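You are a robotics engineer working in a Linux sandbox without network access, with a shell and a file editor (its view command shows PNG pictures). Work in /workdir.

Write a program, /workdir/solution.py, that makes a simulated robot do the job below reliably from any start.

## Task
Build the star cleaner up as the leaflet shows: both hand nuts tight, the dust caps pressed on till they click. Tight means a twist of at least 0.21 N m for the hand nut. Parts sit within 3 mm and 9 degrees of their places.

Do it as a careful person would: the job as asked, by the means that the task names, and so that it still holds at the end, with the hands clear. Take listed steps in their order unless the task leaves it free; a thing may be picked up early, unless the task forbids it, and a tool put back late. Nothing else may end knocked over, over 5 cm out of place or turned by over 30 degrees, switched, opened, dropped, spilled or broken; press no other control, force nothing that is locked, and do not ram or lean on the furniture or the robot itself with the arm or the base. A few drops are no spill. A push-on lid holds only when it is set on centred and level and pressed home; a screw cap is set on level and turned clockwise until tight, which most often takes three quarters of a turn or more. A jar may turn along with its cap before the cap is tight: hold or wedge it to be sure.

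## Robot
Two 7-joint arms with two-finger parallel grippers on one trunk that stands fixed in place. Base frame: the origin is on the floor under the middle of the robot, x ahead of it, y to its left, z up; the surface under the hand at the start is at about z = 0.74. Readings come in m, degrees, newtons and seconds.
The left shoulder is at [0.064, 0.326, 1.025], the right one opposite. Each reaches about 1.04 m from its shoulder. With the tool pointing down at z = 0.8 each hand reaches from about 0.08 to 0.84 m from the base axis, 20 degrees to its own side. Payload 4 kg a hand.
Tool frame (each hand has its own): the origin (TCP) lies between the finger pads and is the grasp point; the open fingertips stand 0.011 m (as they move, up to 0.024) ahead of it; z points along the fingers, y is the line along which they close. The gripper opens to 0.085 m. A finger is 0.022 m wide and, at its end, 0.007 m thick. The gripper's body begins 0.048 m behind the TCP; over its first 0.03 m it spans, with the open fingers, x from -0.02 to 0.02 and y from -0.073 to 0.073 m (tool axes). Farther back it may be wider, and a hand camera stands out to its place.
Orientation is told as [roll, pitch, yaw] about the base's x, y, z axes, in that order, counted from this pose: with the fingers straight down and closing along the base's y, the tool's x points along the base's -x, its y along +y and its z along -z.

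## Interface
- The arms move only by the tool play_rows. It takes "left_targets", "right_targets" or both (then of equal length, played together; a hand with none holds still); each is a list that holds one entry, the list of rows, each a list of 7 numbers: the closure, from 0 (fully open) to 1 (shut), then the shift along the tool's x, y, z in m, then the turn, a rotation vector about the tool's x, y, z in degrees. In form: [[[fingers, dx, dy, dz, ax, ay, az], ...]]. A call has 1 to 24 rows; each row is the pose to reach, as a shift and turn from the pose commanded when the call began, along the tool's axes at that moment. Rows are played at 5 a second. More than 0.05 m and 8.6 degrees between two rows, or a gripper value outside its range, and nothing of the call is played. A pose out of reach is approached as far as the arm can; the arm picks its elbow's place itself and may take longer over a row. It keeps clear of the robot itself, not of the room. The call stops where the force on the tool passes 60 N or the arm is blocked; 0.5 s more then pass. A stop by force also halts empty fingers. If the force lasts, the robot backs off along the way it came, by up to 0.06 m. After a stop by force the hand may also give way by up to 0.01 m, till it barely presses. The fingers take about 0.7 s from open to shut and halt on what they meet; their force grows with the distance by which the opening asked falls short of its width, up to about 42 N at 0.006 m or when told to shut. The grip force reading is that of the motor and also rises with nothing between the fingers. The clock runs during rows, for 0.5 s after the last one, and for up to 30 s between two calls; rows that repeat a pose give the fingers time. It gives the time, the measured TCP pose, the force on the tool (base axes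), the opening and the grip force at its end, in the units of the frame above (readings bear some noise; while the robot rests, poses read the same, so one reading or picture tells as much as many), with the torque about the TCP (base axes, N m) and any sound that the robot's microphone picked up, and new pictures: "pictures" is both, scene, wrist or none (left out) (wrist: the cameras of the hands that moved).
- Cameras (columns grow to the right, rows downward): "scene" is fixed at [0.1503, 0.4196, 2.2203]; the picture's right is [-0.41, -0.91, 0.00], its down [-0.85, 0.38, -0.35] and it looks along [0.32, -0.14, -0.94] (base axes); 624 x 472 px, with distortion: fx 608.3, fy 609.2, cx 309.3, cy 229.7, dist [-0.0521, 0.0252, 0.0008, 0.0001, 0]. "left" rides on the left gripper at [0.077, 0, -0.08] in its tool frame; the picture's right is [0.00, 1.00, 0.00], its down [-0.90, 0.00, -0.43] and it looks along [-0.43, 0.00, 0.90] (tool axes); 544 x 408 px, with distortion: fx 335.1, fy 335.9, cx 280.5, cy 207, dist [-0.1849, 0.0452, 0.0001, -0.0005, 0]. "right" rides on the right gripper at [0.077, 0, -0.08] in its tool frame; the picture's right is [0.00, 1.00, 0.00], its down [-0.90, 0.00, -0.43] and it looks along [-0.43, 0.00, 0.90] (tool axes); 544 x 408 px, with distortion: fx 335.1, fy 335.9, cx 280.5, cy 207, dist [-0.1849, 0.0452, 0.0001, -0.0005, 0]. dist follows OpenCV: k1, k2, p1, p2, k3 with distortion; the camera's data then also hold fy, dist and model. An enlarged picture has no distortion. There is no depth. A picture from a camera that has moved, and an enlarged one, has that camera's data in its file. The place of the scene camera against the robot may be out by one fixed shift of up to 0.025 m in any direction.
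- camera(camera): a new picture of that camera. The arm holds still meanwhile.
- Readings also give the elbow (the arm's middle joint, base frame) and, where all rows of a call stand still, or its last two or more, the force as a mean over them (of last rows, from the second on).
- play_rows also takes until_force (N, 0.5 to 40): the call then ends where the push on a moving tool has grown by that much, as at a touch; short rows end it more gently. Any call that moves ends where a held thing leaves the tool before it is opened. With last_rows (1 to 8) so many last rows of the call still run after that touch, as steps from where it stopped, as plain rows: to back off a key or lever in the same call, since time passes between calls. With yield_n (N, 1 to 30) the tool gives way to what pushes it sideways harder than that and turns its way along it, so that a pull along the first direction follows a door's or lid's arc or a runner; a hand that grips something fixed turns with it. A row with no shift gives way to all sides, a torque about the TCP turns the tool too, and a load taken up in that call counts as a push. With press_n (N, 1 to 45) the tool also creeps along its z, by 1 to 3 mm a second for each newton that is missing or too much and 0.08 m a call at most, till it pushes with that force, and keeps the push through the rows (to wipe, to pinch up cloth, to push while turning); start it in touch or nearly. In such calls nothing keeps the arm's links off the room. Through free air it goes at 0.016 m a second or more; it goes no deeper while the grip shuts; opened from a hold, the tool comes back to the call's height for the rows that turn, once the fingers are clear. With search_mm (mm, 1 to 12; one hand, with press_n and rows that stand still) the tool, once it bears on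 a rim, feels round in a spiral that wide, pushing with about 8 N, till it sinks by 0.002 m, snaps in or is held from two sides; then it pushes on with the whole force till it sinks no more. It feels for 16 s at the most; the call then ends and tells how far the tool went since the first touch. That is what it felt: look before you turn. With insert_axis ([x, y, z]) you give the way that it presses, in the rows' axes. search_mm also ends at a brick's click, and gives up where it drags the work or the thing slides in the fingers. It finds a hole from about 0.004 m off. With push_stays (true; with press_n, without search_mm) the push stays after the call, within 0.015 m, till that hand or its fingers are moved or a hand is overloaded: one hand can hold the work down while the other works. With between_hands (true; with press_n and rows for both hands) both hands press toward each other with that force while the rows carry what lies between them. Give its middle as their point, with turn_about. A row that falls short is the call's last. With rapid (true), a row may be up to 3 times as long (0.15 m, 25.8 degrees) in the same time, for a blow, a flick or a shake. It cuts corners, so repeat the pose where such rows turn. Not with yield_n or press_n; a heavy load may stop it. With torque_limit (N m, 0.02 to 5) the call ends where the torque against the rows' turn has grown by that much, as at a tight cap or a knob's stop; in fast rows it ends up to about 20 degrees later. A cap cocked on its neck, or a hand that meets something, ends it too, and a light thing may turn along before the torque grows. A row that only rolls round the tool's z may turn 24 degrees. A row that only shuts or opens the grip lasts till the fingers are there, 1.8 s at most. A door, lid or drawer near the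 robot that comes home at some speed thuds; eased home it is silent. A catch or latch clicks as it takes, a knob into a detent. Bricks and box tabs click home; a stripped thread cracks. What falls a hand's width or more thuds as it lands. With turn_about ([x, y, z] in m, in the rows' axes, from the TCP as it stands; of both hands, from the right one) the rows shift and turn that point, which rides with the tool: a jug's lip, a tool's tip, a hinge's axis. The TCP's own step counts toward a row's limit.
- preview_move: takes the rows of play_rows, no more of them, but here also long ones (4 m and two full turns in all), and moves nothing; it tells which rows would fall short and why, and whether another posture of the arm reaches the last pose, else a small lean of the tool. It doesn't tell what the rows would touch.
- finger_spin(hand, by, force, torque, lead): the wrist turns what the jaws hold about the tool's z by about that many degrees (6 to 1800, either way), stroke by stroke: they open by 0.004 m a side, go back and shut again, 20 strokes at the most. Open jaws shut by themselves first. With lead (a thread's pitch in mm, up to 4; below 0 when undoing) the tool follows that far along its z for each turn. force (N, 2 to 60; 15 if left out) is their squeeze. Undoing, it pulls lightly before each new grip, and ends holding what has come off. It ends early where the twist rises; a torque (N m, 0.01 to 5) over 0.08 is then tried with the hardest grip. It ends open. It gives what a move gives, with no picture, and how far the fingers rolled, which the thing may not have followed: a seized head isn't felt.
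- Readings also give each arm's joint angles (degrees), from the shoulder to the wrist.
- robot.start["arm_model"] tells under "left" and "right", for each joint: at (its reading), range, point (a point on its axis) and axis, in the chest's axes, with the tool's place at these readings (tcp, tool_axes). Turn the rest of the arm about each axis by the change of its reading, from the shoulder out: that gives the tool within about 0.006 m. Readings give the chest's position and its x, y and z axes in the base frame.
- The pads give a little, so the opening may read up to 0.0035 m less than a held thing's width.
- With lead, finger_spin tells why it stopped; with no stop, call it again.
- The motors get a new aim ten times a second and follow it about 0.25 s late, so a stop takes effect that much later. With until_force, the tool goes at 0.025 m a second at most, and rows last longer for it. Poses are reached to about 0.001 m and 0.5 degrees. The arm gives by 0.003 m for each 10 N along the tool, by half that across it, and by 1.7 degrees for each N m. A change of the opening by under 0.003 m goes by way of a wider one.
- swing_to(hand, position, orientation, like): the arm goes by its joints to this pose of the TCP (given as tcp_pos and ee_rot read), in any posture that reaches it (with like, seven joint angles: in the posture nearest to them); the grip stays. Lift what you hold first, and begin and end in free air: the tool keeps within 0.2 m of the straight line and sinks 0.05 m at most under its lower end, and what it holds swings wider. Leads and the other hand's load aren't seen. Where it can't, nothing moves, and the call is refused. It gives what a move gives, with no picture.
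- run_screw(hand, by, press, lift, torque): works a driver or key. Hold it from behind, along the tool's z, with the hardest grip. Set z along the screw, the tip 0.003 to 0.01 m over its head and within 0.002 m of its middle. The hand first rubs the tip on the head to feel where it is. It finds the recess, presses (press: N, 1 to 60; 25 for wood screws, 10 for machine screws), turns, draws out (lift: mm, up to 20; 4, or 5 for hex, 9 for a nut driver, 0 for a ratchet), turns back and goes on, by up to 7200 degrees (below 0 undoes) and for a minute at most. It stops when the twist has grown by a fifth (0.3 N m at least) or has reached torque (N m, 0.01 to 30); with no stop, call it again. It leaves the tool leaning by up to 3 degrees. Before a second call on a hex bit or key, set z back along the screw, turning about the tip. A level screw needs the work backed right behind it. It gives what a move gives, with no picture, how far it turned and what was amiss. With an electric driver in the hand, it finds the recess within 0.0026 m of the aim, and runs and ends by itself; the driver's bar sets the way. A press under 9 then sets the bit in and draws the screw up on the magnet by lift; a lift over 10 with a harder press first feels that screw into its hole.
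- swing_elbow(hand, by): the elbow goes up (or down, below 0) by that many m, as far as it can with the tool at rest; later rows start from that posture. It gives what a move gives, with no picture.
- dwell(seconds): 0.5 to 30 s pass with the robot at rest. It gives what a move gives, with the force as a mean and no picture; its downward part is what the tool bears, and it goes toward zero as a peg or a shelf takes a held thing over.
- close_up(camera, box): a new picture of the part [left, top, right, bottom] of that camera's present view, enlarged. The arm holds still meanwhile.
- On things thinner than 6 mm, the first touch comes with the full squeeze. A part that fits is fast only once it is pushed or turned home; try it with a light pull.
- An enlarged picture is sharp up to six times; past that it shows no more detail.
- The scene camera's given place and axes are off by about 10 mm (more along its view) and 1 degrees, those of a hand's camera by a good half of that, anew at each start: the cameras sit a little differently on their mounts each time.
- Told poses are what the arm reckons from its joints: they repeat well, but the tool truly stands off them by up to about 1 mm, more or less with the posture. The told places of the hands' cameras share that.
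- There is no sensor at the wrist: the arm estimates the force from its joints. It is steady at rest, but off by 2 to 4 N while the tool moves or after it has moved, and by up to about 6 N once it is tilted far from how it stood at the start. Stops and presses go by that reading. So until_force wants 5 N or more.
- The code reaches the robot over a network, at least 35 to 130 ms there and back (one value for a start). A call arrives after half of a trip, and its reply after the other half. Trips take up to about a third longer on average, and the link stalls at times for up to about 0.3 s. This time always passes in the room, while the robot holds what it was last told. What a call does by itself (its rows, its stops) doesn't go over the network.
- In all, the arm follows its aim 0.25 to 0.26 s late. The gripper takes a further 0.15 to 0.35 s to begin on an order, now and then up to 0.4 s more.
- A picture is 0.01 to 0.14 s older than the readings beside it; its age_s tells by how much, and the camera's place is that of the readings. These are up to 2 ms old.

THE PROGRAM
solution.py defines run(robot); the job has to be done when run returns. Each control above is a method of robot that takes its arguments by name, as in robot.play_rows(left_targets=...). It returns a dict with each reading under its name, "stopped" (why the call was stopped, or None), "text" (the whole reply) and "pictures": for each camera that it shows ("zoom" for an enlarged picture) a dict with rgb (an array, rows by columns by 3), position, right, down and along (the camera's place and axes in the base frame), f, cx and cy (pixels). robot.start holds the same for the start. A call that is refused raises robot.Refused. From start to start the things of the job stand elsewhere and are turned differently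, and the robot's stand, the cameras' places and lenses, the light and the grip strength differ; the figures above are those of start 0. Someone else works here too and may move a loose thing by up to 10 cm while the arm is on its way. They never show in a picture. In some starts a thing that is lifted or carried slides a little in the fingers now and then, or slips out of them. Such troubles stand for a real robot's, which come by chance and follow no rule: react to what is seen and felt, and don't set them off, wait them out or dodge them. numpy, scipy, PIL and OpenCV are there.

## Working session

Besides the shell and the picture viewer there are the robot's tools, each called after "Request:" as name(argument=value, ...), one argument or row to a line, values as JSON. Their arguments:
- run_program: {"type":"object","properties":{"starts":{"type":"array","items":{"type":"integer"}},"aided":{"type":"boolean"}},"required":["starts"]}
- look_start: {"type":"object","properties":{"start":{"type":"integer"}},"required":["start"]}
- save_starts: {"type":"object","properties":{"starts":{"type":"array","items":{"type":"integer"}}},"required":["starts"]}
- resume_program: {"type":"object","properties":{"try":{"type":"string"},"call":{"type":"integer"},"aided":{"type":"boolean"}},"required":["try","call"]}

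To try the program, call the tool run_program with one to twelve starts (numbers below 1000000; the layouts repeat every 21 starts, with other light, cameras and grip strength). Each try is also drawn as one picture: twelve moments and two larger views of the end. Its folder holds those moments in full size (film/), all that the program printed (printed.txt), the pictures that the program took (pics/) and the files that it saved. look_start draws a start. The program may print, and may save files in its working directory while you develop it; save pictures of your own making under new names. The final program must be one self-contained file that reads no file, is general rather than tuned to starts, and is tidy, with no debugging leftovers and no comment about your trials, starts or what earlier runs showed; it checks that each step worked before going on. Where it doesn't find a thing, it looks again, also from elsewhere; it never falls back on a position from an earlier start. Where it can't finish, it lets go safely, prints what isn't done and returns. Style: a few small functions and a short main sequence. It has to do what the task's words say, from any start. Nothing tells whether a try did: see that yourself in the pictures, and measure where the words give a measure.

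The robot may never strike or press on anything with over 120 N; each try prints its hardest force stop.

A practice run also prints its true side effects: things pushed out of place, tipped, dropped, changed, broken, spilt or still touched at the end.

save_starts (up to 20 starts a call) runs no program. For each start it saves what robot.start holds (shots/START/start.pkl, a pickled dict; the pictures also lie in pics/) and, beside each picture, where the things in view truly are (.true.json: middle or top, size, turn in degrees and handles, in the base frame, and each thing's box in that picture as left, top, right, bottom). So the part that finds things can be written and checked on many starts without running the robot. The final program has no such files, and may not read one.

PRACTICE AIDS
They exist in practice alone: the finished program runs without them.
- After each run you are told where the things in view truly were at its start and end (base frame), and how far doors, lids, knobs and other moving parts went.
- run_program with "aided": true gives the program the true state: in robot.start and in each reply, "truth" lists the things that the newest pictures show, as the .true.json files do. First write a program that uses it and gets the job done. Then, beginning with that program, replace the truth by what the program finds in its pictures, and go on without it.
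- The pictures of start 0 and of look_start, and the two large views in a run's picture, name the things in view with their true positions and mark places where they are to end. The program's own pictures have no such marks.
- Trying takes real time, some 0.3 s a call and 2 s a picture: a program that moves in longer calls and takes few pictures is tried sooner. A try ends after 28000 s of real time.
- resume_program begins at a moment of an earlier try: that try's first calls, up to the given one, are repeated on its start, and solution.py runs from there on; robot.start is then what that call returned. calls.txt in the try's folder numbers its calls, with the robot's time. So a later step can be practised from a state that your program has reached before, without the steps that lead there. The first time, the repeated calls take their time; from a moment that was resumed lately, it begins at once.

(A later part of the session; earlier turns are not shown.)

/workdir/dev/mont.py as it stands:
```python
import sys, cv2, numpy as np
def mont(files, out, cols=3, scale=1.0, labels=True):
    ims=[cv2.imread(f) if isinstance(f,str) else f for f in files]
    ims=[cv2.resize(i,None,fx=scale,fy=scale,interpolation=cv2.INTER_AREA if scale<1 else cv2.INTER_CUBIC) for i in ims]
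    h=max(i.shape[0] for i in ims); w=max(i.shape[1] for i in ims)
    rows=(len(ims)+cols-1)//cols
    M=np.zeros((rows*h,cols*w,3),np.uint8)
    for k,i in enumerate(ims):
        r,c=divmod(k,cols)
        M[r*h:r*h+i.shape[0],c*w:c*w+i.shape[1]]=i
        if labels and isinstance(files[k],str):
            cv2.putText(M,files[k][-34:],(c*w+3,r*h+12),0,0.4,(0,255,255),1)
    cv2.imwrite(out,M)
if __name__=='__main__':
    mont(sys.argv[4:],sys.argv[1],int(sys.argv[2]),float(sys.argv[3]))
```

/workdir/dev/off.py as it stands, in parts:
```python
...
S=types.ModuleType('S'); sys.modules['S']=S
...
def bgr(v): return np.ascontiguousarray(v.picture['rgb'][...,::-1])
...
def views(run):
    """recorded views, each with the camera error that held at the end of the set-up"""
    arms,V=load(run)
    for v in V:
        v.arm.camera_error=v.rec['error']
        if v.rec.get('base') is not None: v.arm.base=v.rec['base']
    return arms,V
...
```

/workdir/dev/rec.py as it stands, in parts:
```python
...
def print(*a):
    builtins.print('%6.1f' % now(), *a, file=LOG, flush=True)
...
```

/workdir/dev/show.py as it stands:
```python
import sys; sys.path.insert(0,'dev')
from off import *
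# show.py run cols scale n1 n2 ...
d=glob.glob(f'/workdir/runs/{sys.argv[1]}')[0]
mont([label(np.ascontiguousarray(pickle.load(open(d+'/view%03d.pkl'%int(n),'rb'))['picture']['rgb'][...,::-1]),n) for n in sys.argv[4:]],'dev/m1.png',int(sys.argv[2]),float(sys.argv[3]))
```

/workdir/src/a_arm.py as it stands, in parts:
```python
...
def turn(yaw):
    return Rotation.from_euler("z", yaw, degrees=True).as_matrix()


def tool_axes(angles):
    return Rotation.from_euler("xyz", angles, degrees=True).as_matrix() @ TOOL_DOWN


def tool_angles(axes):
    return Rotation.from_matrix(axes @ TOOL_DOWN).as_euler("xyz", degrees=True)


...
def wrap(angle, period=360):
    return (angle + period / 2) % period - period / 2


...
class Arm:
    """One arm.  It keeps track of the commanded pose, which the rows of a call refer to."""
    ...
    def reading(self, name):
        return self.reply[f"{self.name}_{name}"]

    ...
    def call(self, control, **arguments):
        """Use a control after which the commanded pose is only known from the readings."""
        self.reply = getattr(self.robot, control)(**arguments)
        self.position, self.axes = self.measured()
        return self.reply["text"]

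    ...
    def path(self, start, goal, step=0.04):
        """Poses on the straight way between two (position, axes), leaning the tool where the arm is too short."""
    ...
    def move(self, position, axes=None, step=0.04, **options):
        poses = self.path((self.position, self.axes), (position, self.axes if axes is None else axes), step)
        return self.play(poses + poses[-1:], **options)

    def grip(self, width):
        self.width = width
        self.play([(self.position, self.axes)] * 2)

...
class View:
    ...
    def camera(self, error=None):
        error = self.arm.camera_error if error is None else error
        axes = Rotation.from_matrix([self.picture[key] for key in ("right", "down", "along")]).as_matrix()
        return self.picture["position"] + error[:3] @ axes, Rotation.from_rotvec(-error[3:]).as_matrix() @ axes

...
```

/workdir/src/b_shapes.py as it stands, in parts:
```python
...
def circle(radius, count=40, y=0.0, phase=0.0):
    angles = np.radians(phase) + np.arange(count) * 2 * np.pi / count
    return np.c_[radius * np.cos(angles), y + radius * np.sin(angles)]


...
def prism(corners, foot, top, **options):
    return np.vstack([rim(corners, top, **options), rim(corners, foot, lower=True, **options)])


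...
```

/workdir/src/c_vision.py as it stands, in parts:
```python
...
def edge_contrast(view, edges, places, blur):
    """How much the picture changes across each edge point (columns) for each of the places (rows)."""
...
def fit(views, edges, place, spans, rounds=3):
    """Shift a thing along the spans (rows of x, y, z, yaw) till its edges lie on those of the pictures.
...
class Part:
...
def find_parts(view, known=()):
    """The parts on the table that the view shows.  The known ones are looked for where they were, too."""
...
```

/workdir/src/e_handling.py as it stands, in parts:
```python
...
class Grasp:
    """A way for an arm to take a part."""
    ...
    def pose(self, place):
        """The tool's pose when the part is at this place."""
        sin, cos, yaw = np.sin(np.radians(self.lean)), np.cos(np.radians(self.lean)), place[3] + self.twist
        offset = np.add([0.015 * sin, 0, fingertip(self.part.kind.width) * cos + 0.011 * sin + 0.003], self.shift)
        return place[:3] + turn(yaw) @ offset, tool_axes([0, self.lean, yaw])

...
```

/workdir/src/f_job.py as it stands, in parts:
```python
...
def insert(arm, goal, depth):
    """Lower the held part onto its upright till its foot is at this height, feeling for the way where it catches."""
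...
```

```bash
cd /workdir; cat > dev/lg.sh <<'E'
#!/bin/bash
# lg.sh run_start pattern-to-start-from [lines]
sed -n "/$2/,\$p" /workdir/runs/$1/log.txt | grep -v "  view" | sed -e 's/stopped in row [0-9]* (\w* hand): the force on the tool changed by as much as was asked; the commanded pose now lies on the row.s line, as far along as the tool got/FORCE/g' -e 's/ star wheel//g; s/spacer //g; s/bridge //g; s/hand nut/nut/g; s/dust cap/cap/g; s/  */ /g' | cut -c1-${4:-250} | head -${3:-60}
E
chmod +x dev/lg.sh; dev/lg.sh 016_start1 "mount.*bar" 62; echo; dev/lg.sh 016_start5 "mount.*cap" 22; echo; dev/lg.sh 016_start9 "mount.*cap" 22
```

```text
 549.3 > mount right bar[0.6732, -0.0183, 0.8659, 89.9444]
 549.3 > rake bar[0.8823, 0.3204, 0.74, -71.1468]
 563.3 > pick G(left bar[0.8537, 0.3104, 0.74, -71.199] yaw 109 lean 33 room 0.016 sc 0.0100) True
 567.9 setback: the bar is not where it was
 567.9 > mount right bar[0.6732, -0.0183, 0.8659, 89.9444]
 600.1 > pick G(left bar[0.8457, 0.3076, 0.74, -71.0171] yaw 109 lean 24 room 0.016 sc 0.0123) True
 620.1 < pick G(left bar[0.8433, 0.3083, 0.74, -70.899] yaw 109 lean 21 room 0.016 sc 0.0130)
 620.1 > free_place G(left bar[0.8433, 0.3083, 0.74, -70.899] yaw 109 lean 21 room 0.016 sc 0.0130) left [0]
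 620.1 < free_place bar[0.76, 0.3216, 0.74, -0.6892]
 628.7 > pick G(left bar[0.76, 0.3216, 0.74, -0.6892] yaw 179 lean 0 room 0.016 sc 0.0200) True
 638.2 < pick G(left bar[0.7566, 0.3222, 0.74, -1.4888] yaw 179 lean 0 room 0.016 sc 0.0200)
 638.2 > free_place G(left bar[0.7566, 0.3222, 0.74, -1.4888] yaw 179 lean 0 room 0.016 sc 0.0200) right [0]
 638.2 < free_place bar[0.56, 0.1616, 0.74, 41.3844]
 646.1 > pick G(right bar[0.56, 0.1616, 0.74, 41.3844] yaw 221 lean 0 room 0.016 sc 0.0199) False
 664.5 < pick G(right bar[0.5597, 0.165, 0.74, 41.7931] yaw 222 lean 0 room 0.016 sc 0.0199)
 667.5 inhand bar [-1.71 -1.24 -0.09] 0.21 1.0
 671.4 insert (0, 0, 0) [-0. -0.1 -0.2] [1.5, -1.1, 0.8] None
 675.3 seated bar [ 0.2 -0.1 0.9] 0.0 0.91
 675.3 > mount left nut[0.6729, 0.0779, 0.8779, 89.8333]
 675.3 > pick G(right nut[0.7667, -0.1663, 0.74, -12.5] yaw 190 lean 0 room 0.016 sc 0.0199) True
 686.6 < pick G(right nut[0.7667, -0.1668, 0.74, -12.8979] yaw 190 lean 0 room 0.016 sc 0.0199)
 686.6 > free_place G(right nut[0.7667, -0.1668, 0.74, -12.8979] yaw 190 lean 0 room 0.016 sc 0.0199) left [0]
 686.6 < free_place nut[0.56, -0.1584, 0.74, 26.4402]
 694.6 > pick G(left nut[0.56, -0.1584, 0.74, 26.4402] yaw 139 lean 0 room 0.016 sc 0.0199) False
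 712.5 < pick G(left nut[0.558, -0.1596, 0.74, 26.0423] yaw 139 lean 0 room 0.016 sc 0.0199)
 715.6 inhand nut [-0.93 0.8 0.74] 0.7 0.88
 718.5 insert (0, 0, 0) [-0.1 -0.2 0.2] [2.1, 2.2, 0.4] None
 781.5 spin ['t: 781.5', 'fingers rolled: 820.0', 'strokes: 6'] [0.6733 0.0783 0.9101] [0.7, 0.0, -10.8] [13.7, 59.7, -31.4, 39.1, 27.4, 86.1, 157.8]
 842.1 spin ['t: 842.1', 'fingers rolled: 720.0', 'strokes: 5'] [0.6727 0.0784 0.9097] [0.6, 0.5, -10.8] [14.3, 59.8, -29.4, 38.3, 25.5, 86.6, 158.7]
 909.4 spin ['t: 909.4', 'fingers rolled: 644.0', 'strokes: 6', 'stopped: the twist at the wrist rose to the torque asked for'] [0.6734 0.0774 0.9078] [0.4, 0.2, 97.1] [18.8, 57.5, -11.1, 39.5, 9.0, 83.8, 57.1]
 937.6 spin ['t: 937.6', 'fingers rolled: 148.0', 'strokes: 4', 'stopped: the twist at the wrist rose to the torque asked for'] [0.6735 0.0783 0.9068] [0.1, 0.0, -171.4] [23.8, 56.4, 5.4, 41.2, -4.6, 82.5, -28.8]
 942.8 seated nut [-0.2 -0.4 0.4] -12.2 0.95
 942.8 > mount right nut[0.6731, -0.1183, 0.8779, 89.9444]
 942.8 > pick G(right nut[0.5184, -0.3665, 0.74, -8.75] yaw 194 lean 0 room 0.016 sc 0.0195) False
 958.4 < pick G(right nut[0.5188, -0.3661, 0.74, -9.375] yaw 193 lean 0 room 0.016 sc 0.0196)
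 961.9 inhand nut [-1.06 -1.31 -1.02] 1.69 0.91
 964.7 insert (0, 0, 0) [-0.1 0.3 -1.4] [1.3, 0.6, -0.5] None
1028.1 spin ['t: 1028.1', 'fingers rolled: 940.0', 'strokes: 6'] [ 0.6746 -0.1185 0.9096] [0.3, -0.6, 48.0] [25.6, 54.0, 20.0, 47.3, -16.9, 80.5, -142.8]
1088.7 spin ['t: 1088.7', 'fingers rolled: 740.0', 'strokes: 5'] [ 0.6746 -0.1184 0.9102] [0.4, -1.0, 27.9] [28.5, 54.1, 27.6, 48.5, -23.0, 80.6, -160.0]
1143.4 spin ['t: 1143.4', 'fingers rolled: 515.0', 'strokes: 5', 'stopped: the twist at the wrist rose to the torque asked for'] [ 0.6737 -0.1159 0.9079] [0.0, -0.3, 99.7] [24.1, 54.0, 14.6, 46.5, -12.2, 80.5, -93.6]
1169.6 spin ['t: 1169.6', 'fingers rolled: 70.0', 'strokes: 3', 'stopped: the twist at the wrist rose to the torque asked for'] [ 0.6741 -0.1188 0.907 ] [0.0, -0.1, -170.4] [17.9, 54.2, -2.8, 46.0, 2.3, 80.0, -10.4]
1174.1 seated nut [0.3 0.3 0.4] -11.0 0.96
1174.1 > mount left cap[0.6727, 0.0109, 0.8779, 89.8333]
1174.1 > pick G(right cap[0.6596, -0.3871, 0.74, 0.0] yaw 180 lean 0 room 0.016 sc 0.0199) True
1185.9 < pick G(right cap[0.6606, -0.3886, 0.74, 0.0] yaw 180 lean 0 room 0.016 sc 0.0199)
1185.9 > free_place G(right cap[0.6606, -0.3886, 0.74, 0.0] yaw 180 lean 0 room 0.016 sc 0.0199) left [0]
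1185.9 < free_place cap[0.5, -0.2184, 0.74, 14.2297]
1193.5 > pick G(left cap[0.5, -0.2184, 0.74, 14.2297] yaw 134 lean 0 room 0.016 sc 0.0199) False
1204.5 setback: there is no room to take the cap
1204.5 > mount left cap[0.6727, 0.0109, 0.8779, 89.8333]
1204.5 > pick G(right cap[0.4991, -0.2217, 0.74, 0.0] yaw 195 lean 0 room 0.016 sc 0.0200) True
1222.4 < pick G(right cap[0.5009, -0.218, 0.74, 0.0] yaw 195 lean 0 room 0.016 sc 0.0200)
1222.4 > free_place G(right cap[0.5009, -0.218, 0.74, 0.0] yaw 195 lean 0 room 0.016 sc 0.0200) left [0]
1222.4 < free_place cap[0.5, -0.2184, 0.74, -0.7703]
1228.6 > pick G(left cap[0.5, -0.2184, 0.74, -0.7703] yaw 134 lean 0 room 0.016 sc 0.0199) False
1239.0 setback: there is no room to take the cap
1239.0 > mount left cap[0.6727, 0.0109, 0.8779, 89.8333]
1239.0 > pick G(right cap[0.4975, -0.2216, 0.74, 0.0] yaw 195 lean 0 room 0.016 sc 0.0200) True
1257.5 < pick G(right cap[0.4992, -0.2177, 0.74, 0.0] yaw 195 lean 0 room 0.016 sc 0.0200)
1257.5 > free_place G(right cap[0.4992, -0.2177, 0.74, 0.0] yaw 195 lean 0 room 0.016 sc 0.0200) left [0]
1257.5 < free_place cap[0.5, -0.2184, 0.74, -0.7703]
1264.0 > pick G(left cap[0.5, -0.2184, 0.74, -0.7703] yaw 134 lean 0 room 0.016 sc 0.0199) False

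1064.2 > mount left cap[0.6743, 0.3125, 0.8781, 89.9722]
1064.2 > pick G(left cap[0.6994, 0.0794, 0.74, 0.0] yaw 165 lean 0 room 0.016 sc 0.0198) False
1076.0 < pick G(left cap[0.6991, 0.0805, 0.74, 0.0] yaw 165 lean 0 room 0.016 sc 0.0198)
1079.5 inhand cap [ 4.26 -0.35 -7.18] 0.0 0.88
1082.1 insert (0, 0, 0) [-0.3 -0.6 0.7] [-1.6, 0.9, 3.1] None
1083.5 play left False {'until_force': 7} ["FORCE"] aim [0.6739 0.3083 0.9068] at [0.6737 0.3079 0.9165] [-1.5, 1.1, 2.0] 0.0221 [-4.8, 48.8, -15.8, 57.1, 12.2, 75.5, 80.9]
1083.5 press 7 [-0.2 -0.4 3.7] ['t: 1083.5', "FORCE"]
1084.9 play left False {'until_force': 8} ["FORCE"] aim [0.6739 0.3083 0.9068] at [0.6738 0.3077 0.9165] [-1.7, 0.1, 2.0] 0.0221 [-4.7, 48.7, -15.8, 57.4, 12.2, 75.2, 80.7]
1084.9 press 8 [-0.1 -0.6 3.7] ['t: 1084.9', "FORCE"]
1086.5 play left False {'until_force': 10} ["FORCE"] aim [0.6739 0.3083 0.9068] at [0.6739 0.3079 0.9164] [-2.3, 0.4, 2.0] 0.0221 [-4.8, 48.7, -15.9, 57.3, 12.3, 75.3, 81.2]
1086.5 press 10 [ 0. -0.4 3.6] ['t: 1086.5', "FORCE"]
1088.1 play left False {'until_force': 14} [] aim [0.6739 0.3083 0.9068] at [0.6749 0.3072 0.9151] [-3.9, -1.0, 12.8] 0.0221 [-4.7, 48.7, -15.9, 57.6, 12.4, 74.7, 81.1]
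1088.1 press 14 [ 1. -1.1 2.3] ['t: 1088.1']
1089.6 press 20 [ 0.4 -0.4 -5.8] ['t: 1089.6']
1089.6 setback: the cap did not click
1089.6 > free_place G(left cap[0.6991, 0.0805, 0.74, 0.0] yaw 165 lean 0 room 0.016 sc 0.0198) left [0]
1089.6 < free_place cap[0.56, 0.3, 0.74, 71.5654]
1094.2 play left False {} [] aim [0.5626 0.3034 0.8098] at [0.5679 0.3052 0.8415] [-0.4, 0.5, -0.4] 0.0216 [12.8, 39.6, 16.4, 90.8, -13.2, 51.4, -40.8]
1094.2 Traceback (most recent call last):
 File "solution.py", line 930, in run
 mount(bench, arm, seat(arm.base, *step))
 ~~~~~^^^^^^^^^^^^^^^^^^^^^^^^^^^^^^^^^^^

1188.4 > mount right cap[0.6733, -0.0376, 0.8781, 90.0]
1188.4 > pick G(right cap[0.6211, -0.2733, 0.74, 0.0] yaw 180 lean 0 room 0.016 sc 0.0199) False
1199.9 < pick G(right cap[0.6198, -0.2723, 0.74, 0.0] yaw 180 lean 0 room 0.016 sc 0.0199)
1203.7 inhand cap [ 4.63 -1.41 -7.4 ] 0.0 0.9
1206.2 insert (0, 0, 0) [-0.2 -0.5 0.1] [2.3, -1.4, 3.6] None
1207.5 play right False {'until_force': 7} ["FORCE"] aim [ 0.6747 -0.0329 0.907 ] at [ 0.6741 -0.033 0.9159] [1.7, -0.9, 1.3] 0.0216 [22.3, 61.7, -15.4, 29.4, 13.5, 89.6, 60.4]
1207.5 press 7 [-0.6 -0.1 2.9] ['t: 1207.5', "FORCE"]
1208.8 play right False {'until_force': 8} ["FORCE"] aim [ 0.6747 -0.0329 0.907 ] at [ 0.675 -0.0332 0.9157] [2.2, -0.3, 0.5] 0.0216 [22.3, 61.9, -15.3, 29.2, 13.5, 89.7, 60.5]
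1208.8 press 8 [ 0.3 -0.3 2.7] ['t: 1208.8', "FORCE"]
1210.5 play right False {'until_force': 10} ["FORCE"] aim [ 0.6747 -0.0329 0.907 ] at [ 0.6752 -0.0328 0.9156] [1.1, -0.7, 0.5] 0.0216 [22.3, 61.5, -15.3, 30.0, 13.5, 89.0, 60.4]
1210.5 press 10 [0.5 0.1 2.6] ['t: 1210.5', "FORCE"]
1211.9 play right False {'until_force': 14} [] aim [ 0.6747 -0.0329 0.907 ] at [ 0.6757 -0.0323 0.9152] [0.1, 0.1, 8.2] 0.0216 [22.2, 61.3, -15.3, 30.6, 13.6, 88.3, 60.2]
1211.9 press 14 [1. 0.6 2.2] ['t: 1211.9']
1213.3 press 20 [-0.3 -0.3 -5.2] ['t: 1213.3']
1213.3 setback: the cap did not click
1213.3 > free_place G(right cap[0.6198, -0.2723, 0.74, 0.0] yaw 180 lean 0 room 0.016 sc 0.0199) right [0]
1213.3 < free_place cap[0.56, -0.0308, 0.74, 120.893]
1215.9 play right False {} [] aim [ 0.5588 -0.0261 0.81 ] at [ 0.558 -0.0269 0.8007] [1.4, -1.5, -0.5] 0.0216 [20.6, 53.0, -20.9, 73.5, 19.6, 57.1, 76.5]
1215.9 Traceback (most recent call last):
 File "solution.py", line 930, in run
 mount(bench, arm, seat(arm.base, *step))
 ~~~~~^^^^^^^^^^^^^^^^^^^^^^^^^^^^^^^^^^^
```

```bash
cd /workdir; for r in 016_start5 016_start9; do grep "  view" runs/$r/log.txt | tail -3 | cut -c1-100; done;  grep "  view" runs/016_start1/log.txt | awk '$1>549 && $1<720' | grep -v overlook | cut -c1-100; grep -h "setback\|play.*False" runs/016_start[59]/log.txt | cut -c1-150 | head -20; grep -h "inhand" runs/016_start[159]/log.txt | awk '{$1="";print}' | sort | tr '\n' ';' | sed 's/inhand//g; s/star wheel//g; s/spacer //g'; python3 dev/show.py 016_start5 1 1 1; cat > dev/t12.py <<'E'
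import sys; sys.path.insert(0,'dev')
from off import *
ims=[]
for r in ('016_start5','016_start9'):
    arms,V=views(r)
    for v in V[-2:]:
        im=cv2.resize(bgr(v),None,fx=5,fy=5,interpolation=cv2.INTER_CUBIC)
        ims.append(im[1050:1650,1150:1750] if v.rec['grasp'] else im[650:1250,1150:1750])
    for v in V:
        if v.rec['grasp'] and v.rec['grasp'][0] in('hand nut',): ims.append(cv2.resize(bgr(v),None,fx=5,fy=5,interpolation=cv2.INTER_CUBIC)[1050:1650,1150:1750])
mont(ims,'dev/m1.png',4,0.6)
E
python3 dev/t12.py
```

```text
1064.2   view 75 look_down left [0.674 0.18  0.947] [-0. -0. 90.] [8.3, 50.7, -15.2, 47.3, 12.0, 83.
1068.3   view 76 look_again left [0.699 0.08  0.847] [  0.  -0. 165.] [21.0, 63.7, -1.0, 36.4, 0.9, 
1079.5   view 77 check_grasp left [0.674 0.312 0.926] [ 0.  0. 90.] [-5.2, 48.4, -15.9, 56.2, 12.1, 
1188.4   view 79 look_down right [ 0.674 -0.17   0.947] [  0.   0. -90.] [8.0, 51.1, -18.3, 47.2, 14
1192.6   view 80 look_again right [ 0.621 -0.273  0.848] [ -0.   0. 180.] [6.3, 44.8, 1.5, 77.1, -1.
1203.7   view 81 check_grasp right [ 0.673 -0.037  0.926] [ -0.   0. -90.] [22.0, 61.1, -15.4, 29.0,
 549.3   view 64 look_down left [0.673 0.011 0.947] [ 0. -0. 90.] [24.6, 66.9, -28.8, 13.6, 26.8, 10
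 554.2   view 65 look_again left [0.836 0.303 0.877] [   0.   28. -161.] [4.7, 56.0, -3.8, 54.7, 20.
 567.9   view 66 look_again left [0.851 0.318 0.849] [ -5.  34. 109.] [-15.1, 81.1, -51.4, 12.3, 18.
 612.9   view 75 look_again left [0.844 0.313 0.849] [ -5.  25. 109.] [-11.6, 80.2, -58.5, 11.1, 34.
 630.8   view 76 look_again left [0.76  0.322 0.846] [  0.   0. 179.] [-4.2, 68.6, -23.0, 28.4, 21.3
 657.0   view 77 look_again right [0.56  0.162 0.848] [   0.    0. -139.] [36.6, 71.4, -43.3, 27.3, 
 667.5   view 78 check_grasp right [ 0.674 -0.018  0.925] [  0.   0. -90.] [20.0, 67.1, -46.2, 22.3,
 675.3   view 79 look_down right [ 0.673 -0.018  0.946] [  0.   0. -90.] [21.3, 67.1, -47.9, 17.4, 4
 678.9   view 80 look_again right [ 0.767 -0.166  0.847] [   0.    1. -170.] [9.8, 76.1, -39.4, 12.6
 705.2   view 81 look_again left [ 0.56  -0.158  0.847] [ -0.   0. 139.] [38.3, 68.7, -28.6, 29.4, 2
 715.6   view 82 check_grasp left [0.673 0.079 0.925] [-0.  0. 90.] [11.6, 60.0, -39.2, 38.3, 33.2, 
1083.5   play left False {'until_force': 7} ["stopped in row 3 (left hand): the force on the tool changed by as much as was asked; the commanded pose 
1084.9   play left False {'until_force': 8} ["stopped in row 4 (left hand): the force on the tool changed by as much as was asked; the commanded pose 
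1086.5   play left False {'until_force': 10} ["stopped in row 5 (left hand): the force on the tool changed by as much as was asked; the commanded pose
1088.1   play left False {'until_force': 14} [] aim [0.6739 0.3083 0.9068] at [0.6749 0.3072 0.9151] [-3.9, -1.0, 12.8] 0.0221 [-4.7, 48.7, -15.9, 57.
1089.6 setback: the dust cap did not click
1094.2   play left False {} [] aim [0.5626 0.3034 0.8098] at [0.5679 0.3052 0.8415] [-0.4, 0.5, -0.4] 0.0216 [12.8, 39.6, 16.4, 90.8, -13.2, 51.4, -40
    recover(bench, setback)
 376.2   play right False {'until_force': 7} ["stopped in row 11 (right hand): the force on the tool changed by as much as was asked; the commanded po
 379.5   play right False {'until_force': 7} ["stopped in row 4 (right hand): the force on the tool changed by as much as was asked; the commanded pos
1207.5   play right False {'until_force': 7} ["stopped in row 4 (right hand): the force on the tool changed by as much as was asked; the commanded pos
1208.8   play right False {'until_force': 8} ["stopped in row 4 (right hand): the force on the tool changed by as much as was asked; the commanded pos
1210.5   play right False {'until_force': 10} ["stopped in row 4 (right hand): the force on the tool changed by as much as was asked; the commanded po
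1211.9   play right False {'until_force': 14} [] aim [ 0.6747 -0.0329  0.907 ] at [ 0.6757 -0.0323  0.9152] [0.1, 0.1, 8.2] 0.0216 [22.2, 61.3, -15.3,
1213.3 setback: the dust cap did not click
1215.9   play right False {} [] aim [ 0.5588 -0.0261  0.81  ] at [ 0.558  -0.0269  0.8007] [1.4, -1.5, -0.5] 0.0216 [20.6, 53.0, -20.9, 73.5, 19.6, 57
    recover(bench, setback)
  blue  [ 0.46 0. -1.58] -0.03 0.95;  blue  [ 0.51 -0. -1.62] -0.1 0.95;  blue  [ 0.51 -0.8 -0.83] 0.35 0.96;  blue  [ 0.56 -0.13 -1.11] -0.24 0.94;  blue  [ 0.56 -0.96 -0.79] 0.17 0.96;  blue  [ 2.18 -1.28 -1.72] -0.14 0.95;  blue  [ 2.78 -1. -1.85] -0.03 0.93;  blue  [ 3.01 -1.06 -2.59] -0.1 0.92;  blue  [-0. -0.94 -0.69] 0.42 0.95;  bridge bar [ 0.23 -0.15 0.37] -0.05 0.9;  bridge bar [-0.32 -0.93 -0.18] -0.09 0.98;  bridge bar [-1.71 -1.24 -0.09] 0.21 1.0;  dust cap [ 4.26 -0.35 -7.18] 0.0 0.88;  dust cap [ 4.63 -1.41 -7.4 ] 0.0 0.9;  hand nut [ 0.09 -0.67 0.14] -0.2 0.91;  hand nut [ 0.14 -0. -0.88] -0.6 0.85;  hand nut [-0.83 -0.17 -0.32] -0.1 0.82;  hand nut [-0.93 0.8 0.74] 0.7 0.88;  hand nut [-1.06 -1.31 -1.02] 1.69 0.91;  hand nut [-1.34 -0.35 1.29] 0.3 0.75;  orange  [ 0.19 0.5 -0.83] 0.03 0.96;  orange  [ 0.19 0.56 -1.2 ] -0.1 0.95;  orange  [ 0.23 -0.07 -1.07] -0.14 0.95;  orange  [ 0.42 -0.06 -1.85] -0.14 0.94;  orange  [ 0.56 -0.26 -1.06] 0.0 0.96;  orange  [ 2.13 -0.98 -7.13] 0.28 0.96;  orange  [ 2.18 -1.22 -2.5 ] 0.31 0.95;  orange  [ 2.69 -1.26 -2.23] 0.14 0.95;  orange  [-0.19 0.69 -0.7 ] 0.14 0.93;  ring [ 0.19 -0.76 -1.02] 0.0 0.97;  ring [ 0.23 0.59 -0.14] 0.0 0.85;  ring [ 0.42 -0.15 -0.88] 0.0 0.9;  ring [ 0.56 0.59 -0.23] 0.0 0.81;  ring [ 0.6 0.26 -0.74] 0.0 0.92;  ring [ 0.65 0.56 -0.93] 0.0 0.82;  ring [ 0.69 -1.13 -0.51] 0.0 0.98;  ring [ 0.74 -0.02 -0.97] 0.0 0.81;  ring [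 0.79 -1.04 -1.9 ] 0.0 0.91;  ring [ 0.83 -1.07 -0.23] 0.0 0.88;  ring [ 0.88 -1.04 -0.6 ] 0.0 0.92;  ring [ 1.44 -0.17 -0.56] 0.0 0.9;  ring [-0.09 -0.78 -1.21] 0.0 0.97;  ring [-0.14 -1.35 -1.11] 0.0 0.92;  ring [-0.37 0.24 -0.56] 0.0 0.92;  ring [-0.65 -1.04 -0.74] 0.0 0.94;  ring [-0.74 -0.09 -0.05] 0.0 0.92;  ring [-1.02 -1.06 -0.74] 0.0 0.91;
```

View /workdir/dev/m1.png

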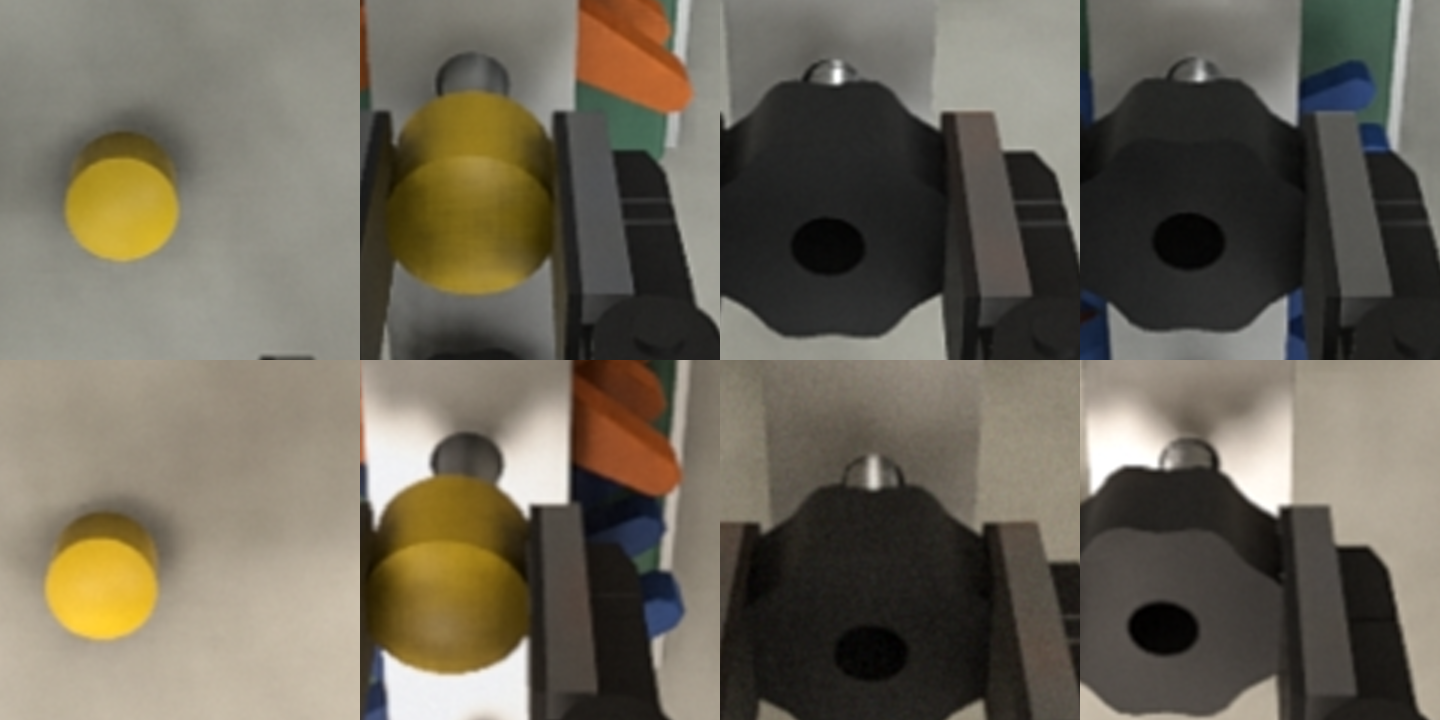

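```bash
cd /workdir; dev/lg.sh 016_start9 "^ 3[67][0-9].[0-9] inhand" 9 200; grep -h seated runs/016_start[159]/log.txt | awk '{$1="";print}' | sort | tr '\n' ';' | sed 's/seated//g; s/star wheel//g; s/spacer //g; s/  */ /g'; echo; cat > dev/t12.py <<'E'
import sys; sys.path.insert(0,'dev')
from off import *
from scipy.optimize import minimize
def expected(v):
    name,twist,lean,shift=v.rec['grasp']; kind=[k for k in (S.ORANGE,S.BLUE,S.RING,S.BAR,S.NUT,S.CAP) if k.name==name][0]
    g=S.Grasp(v.arm,S.Part(kind,np.zeros(4)),twist,lean); yaw=S.tool_angles(v.tool[1])[2]
    e=np.r_[0,0,0,yaw-twist]; e[:3]=v.tool[0]-g.pose(e)[0]; return kind,e,yaw
for r in ('016_start5','016_start9'):
    arms,V=views(r)
    v=V[-1]; kind,e,yaw=expected(v); e[2]-=0.0008
    t=[p for p in S.find_parts(V[-2]) if p.kind is S.CAP][0]
    for w,p0 in ((v,e),(V[-2],t.place)):
      R=[]
      for rad in np.arange(10,11.6,0.2)/1000:
        for top in np.arange(15,19.1,0.5)/1000:
          for foot in (0,0.001,0.002,0.003,0.004):
            E=S.prism(S.circle(rad),foot,top); p,q=S.fit([w],E,p0,np.diag([0.003,0.003,0,0]),3)
            R.append((np.sqrt(S.edge_contrast(w,E,p[None],0.0002)).mean(),rad*1000,foot*1000,top*1000,*(1000*(p-p0)[:3]@S.turn(yaw))[:2]))
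      R.sort(reverse=True); print(np.array(R[:5]))
E
python3 dev/t12.py
```

```text
 371.7 inhand orange [ 2.69 -1.26 -2.23] 0.14 0.95
 376.2 play right False {'until_force': 7} ["FORCE"] aim [ 0.6746 -0.0349 0.8455] at [ 0.6743 -0.0364 0.8847] [2.8, -1.6, -2.0] 0.0588 [14.3, 67.5, -51.2, 33.5, 45.9, 90.0, 50.1]
 376.2 insert (0, 0, 0) [-0.3 -1.5 38.7] [2.8, -1.6, -2.0] FORCE
 379.5 play right False {'until_force': 7} ["FORCE"] aim [ 0.6754 -0.0349 0.8455] at [ 0.6755 -0.035 0.8872] [2.2, -3.9, -0.3] 0.0588 [14.7, 67.6, -50.8, 32.6, 45.6, 90.4, 50.5]
 379.5 insert (0.8, 0, 0) [ 0.1 -0.1 41.2] [2.2, -3.9, -0.3] FORCE
 384.6 insert (-0.8, 0, 0) [ 0.5 -1.2 -1.1] [3.3, -4.1, 0.8] None
 389.2 seated orange [-0. -0.2 -0.4] 0.0 0.84
 389.2 > mount right ring[0.6733, -0.1036, 0.8081, 90.0]
 389.2 > pick G(right ring[0.489, -0.0351, 0.74, 0.0] yaw 210 lean 0 room 0.016 sc 0.0199) False
 blue [ 0. -0.8 -1.7] -0.3 0.9; blue [ 0. 0.2 -1.2] 0.3 0.82; blue [ 0.1 0. -0.6] -0.2 0.86; blue [-0.1 -0.5 -1.9] 0.2 0.9; blue [-0.1 0.1 -0.7] 1.2 0.86; blue [-0.2 -0.1 -0.7] 0.3 0.85; blue [-0.2 -0.1 0.7] 0.0 0.85; blue [-0.2 0.7 -2.3] 0.0 0.84; blue [-0.3 -0.6 -1.1] -0.2 0.85; bridge bar [ 0.2 -0.1 -0.4] 0.0 0.89; bridge bar [ 0.2 -0.1 0.9] 0.0 0.91; bridge bar [ 0.9 0.7 -0.3] 0.0 0.75; hand nut [ 0. -0.2 0.4] -14.7 0.95; hand nut [ 0.1 0.1 -0.1] -14.1 0.94; hand nut [ 0.1 0.3 -0.7] -12.8 0.89; hand nut [ 0.2 -0.1 -0.1] -14.7 0.95; hand nut [-0.2 -0.4 0.4] -12.2 0.95; hand nut [0.3 0.3 0.4] -11.0 0.96; orange [ 0. 0.1 -0.1] 0.2 0.89; orange [ 0. 0.4 -1.2] 0.2 0.85; orange [ 0.3 -0.1 -0.9] 0.0 0.85; orange [-0. -0.2 -0.4] 0.0 0.84; orange [-0.1 -0.6 -1.1] -1.5 0.85; orange [-0.1 0.5 -1.7] 0.2 0.82; orange [0.1 0.4 0.6] 0.2 0.87; orange [0.1 0.4 0.7] 0.2 0.87; orange [0.3 0.6 0.2] -0.2 0.91; ring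 [ 0.1 -0.3 -0.2] 0.0 0.88; ring [ 0.1 -0.3 1. ] 0.0 0.79; ring [ 0.3 -0.4 0.8] 0.0 0.79; ring [ 0.3 0.2 -0.1] 0.0 0.79; ring [ 0.9 -0. -0.4] 0.0 0.89; ring [-0.1 0.2 0.1] 0.0 0.8; ring [-0.1 0.4 0.6] 0.0 0.78; ring [-0.2 -0.3 -0.8] 0.0 0.79; ring [-0.2 -0.9 0.8] 0.0 0.79; ring [-0.2 0.5 0. ] 0.0 0.8; ring [-0.5 -0.2 0.2] 0.0 0.78; ring [-0.5 0.3 -1.6] 0.0 0.85; ring [-0.6 -0.7 0.6] 0.0 0.81; ring [0. 0.7 0.2] 0.0 0.78; ring [0.1 0.7 1. ] 0.0 0.84; ring [0.2 0.7 0.1] 0.0 0.87; ring [0.4 0. 0. ] 0.0 0.78; ring [0.4 0.6 0.4] 0.0 0.73;
[[ 0.4024 10.8     0.     15.      1.4164 -0.0883]
 [ 0.4022 10.8     1.     15.5     0.9997 -0.0868]
 [ 0.4021 10.6     3.     17.5    -0.5     0.0017]
 [ 0.4018 10.6     2.     16.5     0.1667 -0.0006]
 [ 0.4013 10.4     4.     18.5    -1.333   0.088 ]]
[[ 0.4186 10.6     3.     17.5    -0.0009 -0.25  ]
 [ 0.4184 10.8     0.     15.      0.3362  0.8322]
 [ 0.4184 10.6     4.     18.5    -0.0857 -0.6664]
 [ 0.4183 10.6     2.     17.      0.0833 -0.0003]
 [ 0.4182 10.6     3.     18.     -0.0848 -0.4164]]
[[ 0.4858 10.6     2.     16.5     0.0048 -0.9167]
 [ 0.4852 10.4     4.     18.5    -1.5794 -0.7583]
 [ 0.4848 10.6     1.     16.      0.5052 -0.9974]
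 [ 0.4846 10.8     0.     15.      1.4223 -1.0759]
 [ 0.4842 10.4     3.     17.5    -0.829  -0.8377]]
[[ 0.4244 10.6     2.     16.5    -0.0842  0.1662]
 [ 0.4243 10.6     3.     17.5    -0.0864  0.5829]
 [ 0.4239 10.6     3.     17.     -0.0855  0.4162]
 [ 0.4237 10.6     4.     18.     -0.0039  0.75  ]
 [ 0.4237 10.6     2.     17.     -0.0851  0.3329]]
```

```bash
cd /workdir; grep -n "spin" runs/010_start0/calls.txt | cut -c1-160; tail -3 runs/011_start0/calls.txt | cut -c1-150; grep -v "^go\|^open\|^grip" runs/012_start0/printed.txt | head -14 | cut -c1-140
cat > dev/x_nut.py <<'E'


def run(robot):
    a = Arm(robot, 'right', -1); a.width = 0
    def yaw():
        tr = [t for t in robot.camera(camera='right')['truth'] if t['name'] == 'hand nut' and t['centre'][2] > 0.8]
        return (tr[0]['yaw'], tr[0]['centre'][2]) if tr else None
    def extra(): return [l[:60] for l in a.reply['text'].split('\n') if l and not l.startswith(('left', 'right', 'chest'))]
    stops = 0
    for k in range(7):
        text = a.call('finger_spin', hand='right', by=1080, lead=1.25, torque=0.5); a.width = a.reading('opening')
        print(extra(), yaw(), a.reading('ee_rot')[2])
        a.move(np.array([0.6745, -0.02, 0.907]), tool_axes([0, 0, tool_angles(a.axes)[2]]))
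        stops += 'twist' in text
        if stops == 3: break
    n = yaw()[0]
    y = 250 + wrap(n + 22.5 - 250, 45)
    a.move(a.position, tool_axes([0, 0, y])); a.grip(0); a.grip(0)
    print('grip', a.reading('opening'), a.reading('torque'), yaw())
    for k in range(12):
        r = robot.play_rows(right_targets=[[[1, 0, 0, 0, 0, 0, 2]] * 5]); print(r['right_ee_rot'][2], r['right_torque'][2], r['right_opening'], yaw())
    for k in range(16):
        r = robot.play_rows(right_targets=[[[1, 0, 0, 0, 0, 0, -3]] * 5]); print(r['right_ee_rot'][2], r['right_torque'][2], r['right_opening'], yaw())
E
cat src/a_arm.py dev/x_nut.py > solution.py
```

```text
46:46 125.4 s finger_spin
49:49 185.1 s finger_spin
52:52 255.4 s finger_spin
55:55 267.4 s finger_spin
108 316.1 s camera
109 317.8 s play_rows
110 317.9 s camera
0 [-0.1, -0.1, 92.0] 0.42 [0.28, 0.06, 0.22] 0.0297 -64.0 []
5 [-0.1, -0.2, 87.5] 0.55 [0.36, 0.26, 0.17] 0.0297 -68.0 []
5 [-0.1, -0.2, 82.8] 0.69 [0.55, 0.48, 0.68] 0.0299 -71.0 []
5 [0.0, -0.1, 77.4] 0.74 [0.28, 0.14, 0.23] 0.0304 -72.0 []
5 [0.0, -0.2, 72.2] 0.58 [0.17, 0.03, 0.11] 0.0313 -72.0 []
5 [0.0, 0.3, 67.0] 0.44 [0.04, 0.01, -0.04] 0.0315 -72.0 []
5 [-0.1, -0.2, 61.9] 0.36 [0.26, 0.17, 0.19] 0.0315 -72.0 []
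5 [0.0, -0.2, 56.7] 0.31 [0.11, -0.15, -0.27] 0.0313 -72.0 []
5 [0.0, -0.3, 51.4] 0.24 [-0.02, -0.17, -0.32] 0.0308 -72.0 []
5 [0.0, 0.2, 46.2] -0.03 [0.16, -0.18, -0.38] 0.0304 -72.0 []
5 [0.1, 0.1, 41.9] 0.38 [0.22, 0.13, 0.12] 0.0292 -72.0 []
5 [0.0, 0.1, 37.9] 0.93 [0.54, 0.43, 0.44] 0.0297 -73.0 []
5 [0.1, 0.1, 32.8] 0.9 [0.68, 0.42, 0.43] 0.0299 -75.0 []
 cmd [ 0.6744 -0.0199  0.9046] is [0.6744, -0.0199, 0.9046] [0.0, 0.1, 31.1] F [1.9, -0.8, -2.5] T [0.02, 0.34, 0.09] open 0.0499 0.0 J [31.
```

Request:
resume_program(
  try="010_start0",
  call=49,
  aided=true,
)

```text
start 0: the program ran to its end; ended at 335 s after 70 calls; force stops 0; side effects: star nut is still touched; picture: runs/017_start0/film.png
truly, at the start (base frame, m): orange star wheel middle [0.463, 0.073, 0.747], turned 159.0 degrees; spacer ring middle [0.635, -0.112, 0.747], turned 141.0 degrees; blue star wheel middle [0.704, -0.299, 0.747], turned 157.0 degrees; spacer ring middle [0.496, 0.249, 0.747], turned 98.0 degrees; orange star wheel middle [0.628, 0.305, 0.747], turned 17.0 degrees; spacer ring middle [0.412, 0.192, 0.747], turned 22.0 degrees; blue star wheel middle [0.741, -0.084, 0.747], turned 23.0 degrees; spacer ring middle [0.575, 0.024, 0.747], turned -41.0 degrees; orange star wheel middle [0.566, 0.496, 0.747], turned 8.0 degrees; spacer ring middle [0.738, -0.189, 0.747], turned -17.0 degrees; blue star wheel middle [0.57, -0.341, 0.747], turned -158.0 degrees; spacer ring middle [0.527, -0.031, 0.747], turned 83.0 degrees; bridge bar middle [0.797, 0.485, 0.746], turned -89.0 degrees; hand nut middle [0.748, 0.024, 0.749], turned -96.0 degrees; dust cap middle [0.676, -0.192, 0.749], turned -104.0 degrees; hand nut middle [0.593, -0.216,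 0.749], turned 67.0 degrees
truly, at the end (base frame, m): orange star wheel middle [0.463, 0.073, 0.747], turned 159.0 degrees; spacer ring middle [0.635, -0.112, 0.747], turned 141.0 degrees; blue star wheel middle [0.704, -0.299, 0.747], turned 157.0 degrees; spacer ring middle [0.496, 0.249, 0.747], turned 98.0 degrees; orange star wheel middle [0.628, 0.305, 0.747], turned 17.0 degrees; spacer ring middle [0.412, 0.192, 0.747], turned 22.0 degrees; blue star wheel middle [0.741, -0.084, 0.747], turned 23.0 degrees; spacer ring middle [0.575, 0.024, 0.747], turned -41.0 degrees; orange star wheel middle [0.566, 0.496, 0.747], turned 8.0 degrees; spacer ring middle [0.738, -0.189, 0.747], turned -17.0 degrees; blue star wheel middle [0.57, -0.341, 0.747], turned -158.0 degrees; spacer ring middle [0.527, -0.031, 0.747], turned 83.0 degrees; bridge bar middle [0.75, 0.219, 0.746], turned -85.0 degrees; hand nut middle [0.748, 0.024, 0.749], turned -96.0 degrees; dust cap middle [0.676, -0.192, 0.749], turned -104.0 degrees; hand nut middle [0.674, -0.02, 0.887], turned 24.0 degrees
['t: 256.3', 'stops so far: 1', 'fingers rolled: 667.0', 'strokes: 6', 'stopped: the twist at the wrist rose to the torque asked for'] (-22.0, 0.887) 134.8
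['t: 269.3', 'stops so far: 1', 'fingers rolled: 2.0', 'strokes: 2', 'stopped: the twist at the wrist rose to the torque asked for'] (-23.0, 0.887) 133.1
['t: 282.0', 'stops so far: 1', 'fingers rolled: 1.0', 'strokes: 2', 'stopped: the twist at the wrist rose to the torque asked for'] (-23.0, 0.887) 132.5
grip 0.0292 [0.04, 0.11, 0.0] (-23.0, 0.887)
-91.3 0.68 0.0292 (-23.0, 0.887)
-92.8 0.87 0.0297 (-23.0, 0.887)
-94.7 0.87 0.0299 (-23.0, 0.887)
-96.8 0.75 0.0304 (-23.0, 0.887)
-99.0 0.76 0.0304 (-23.0, 0.887)
-101.1 0.79 0.0308 (-23.0, 0.887)
-103.0 0.7 0.0313 (-23.0, 0.887)
-105.4 0.58 0.0313 (-23.0, 0.887)
-107.1 0.61 0.0313 (-23.0, 0.887)
-109.2 0.43 0.0315 (-23.0, 0.887)
-111.3 0.42 0.0315 (-23.0, 0.887)
-113.5 0.4 0.0315 (-23.0, 0.887)
-112.0 -0.32 0.0315 (-22.0, 0.887)
-108.9 -0.4 0.0315 (-19.0, 0.887)
-105.6 -0.3 0.0315 (-15.0, 0.887)
-102.8 -0.37 0.0315 (-13.0, 0.887)
-99.7 -0.24 0.0315 (-9.0, 0.887)
-96.6 -0.16 0.0315 (-6.0, 0.887)
-93.5 -0.11 0.0315 (-3.0, 0.887)
-90.6 -0.23 0.0315 (-1.0, 0.887)
-87.6 -0.1 0.0315 (2.0, 0.887)
-84.6 -0.03 0.0315 (5.0, 0.887)
-81.4 -0.07 0.0315 (9.0, 0.887)
-78.4 -0.02 0.0315 (12.0, 0.887)
-75.4 0.01 0.0315 (15.0, 0.887)
-72.4 -0.03 0.0315 (18.0, 0.887)
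-69.5 -0.09 0.0315 (21.0, 0.887)
-66.2 0.0 0.0315 (24.0, 0.887)
```

```bash
cd /workdir; python3 - <<'E'
import sys; sys.path.insert(0,'dev')
from off import *
import re
L=open('runs/016_start0/log.txt').read()
print([l[:900] for l in L.split('\n') if ' base ' in l or re.match(r' *[\d.]+ 1\d ',l)])
E
```

```text
[' 173.8 base [0.6751 0.0798 0.74   0.    ] leaflet [ 0.8245  0.107   0.74   -1.1667] [(array([0.6747, 0.0798, 0.7398, 0.0694]), array([-0.0007,  0.005 , -0.002 ,  0.0037, -0.0028, -0.0044])), (array([0.6736, 0.0799, 0.7396, 0.1389]), array([ 0.003 , -0.0033, -0.001 ,  0.0045, -0.0025, -0.0058]))]', " 173.8 17 ['blue star wheel[0.5695, -0.3416, 0.74, 22.0377] 0.97', 'blue star wheel[0.7049, -0.2995, 0.74, -23.457] 0.97', 'blue star wheel[0.7419, -0.0843, 0.74, 22.8254] 0.95', 'bridge bar[0.7984, 0.4846, 0.74, -89.1244] 0.99', 'dust cap[0.6772, -0.1907, 0.74, 0.0] 1.00', 'dust cap[0.8197, -0.2233, 0.74, 0.0] 1.00', 'hand nut[0.5938, -0.2163, 0.74, 19.375] 0.98', 'hand nut[0.7494, 0.0242, 0.74, -5.0] 0.93', 'orange star wheel[0.567, 0.4954, 0.74, 7.7211] 0.97', 'orange star wheel[0.6282, 0.3043, 0.74, 17.0649] 0.91', 'orange star wheel[0.4642, 0.0731, 0.74, -20.9171] 0.96', 'spacer ring[0.4119, 0.1908, 0.74, 0.0] 1.00', 'spacer ring[0.5265, -0.0321, 0.74, 0.0] 0.96', 'spacer ring[0.5762, 0.0243, 0.74, 0.0] 0.94', 'spacer ring[0.4965, 0.2486, 0.74, 0.0] 0.93', 'spacer ring[0.6362, -0.112, 0.74, 0.0] 0.93', 'spacer ring[0.7391, -0.1889, 0.74, 0.0] 0.92']"]
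```

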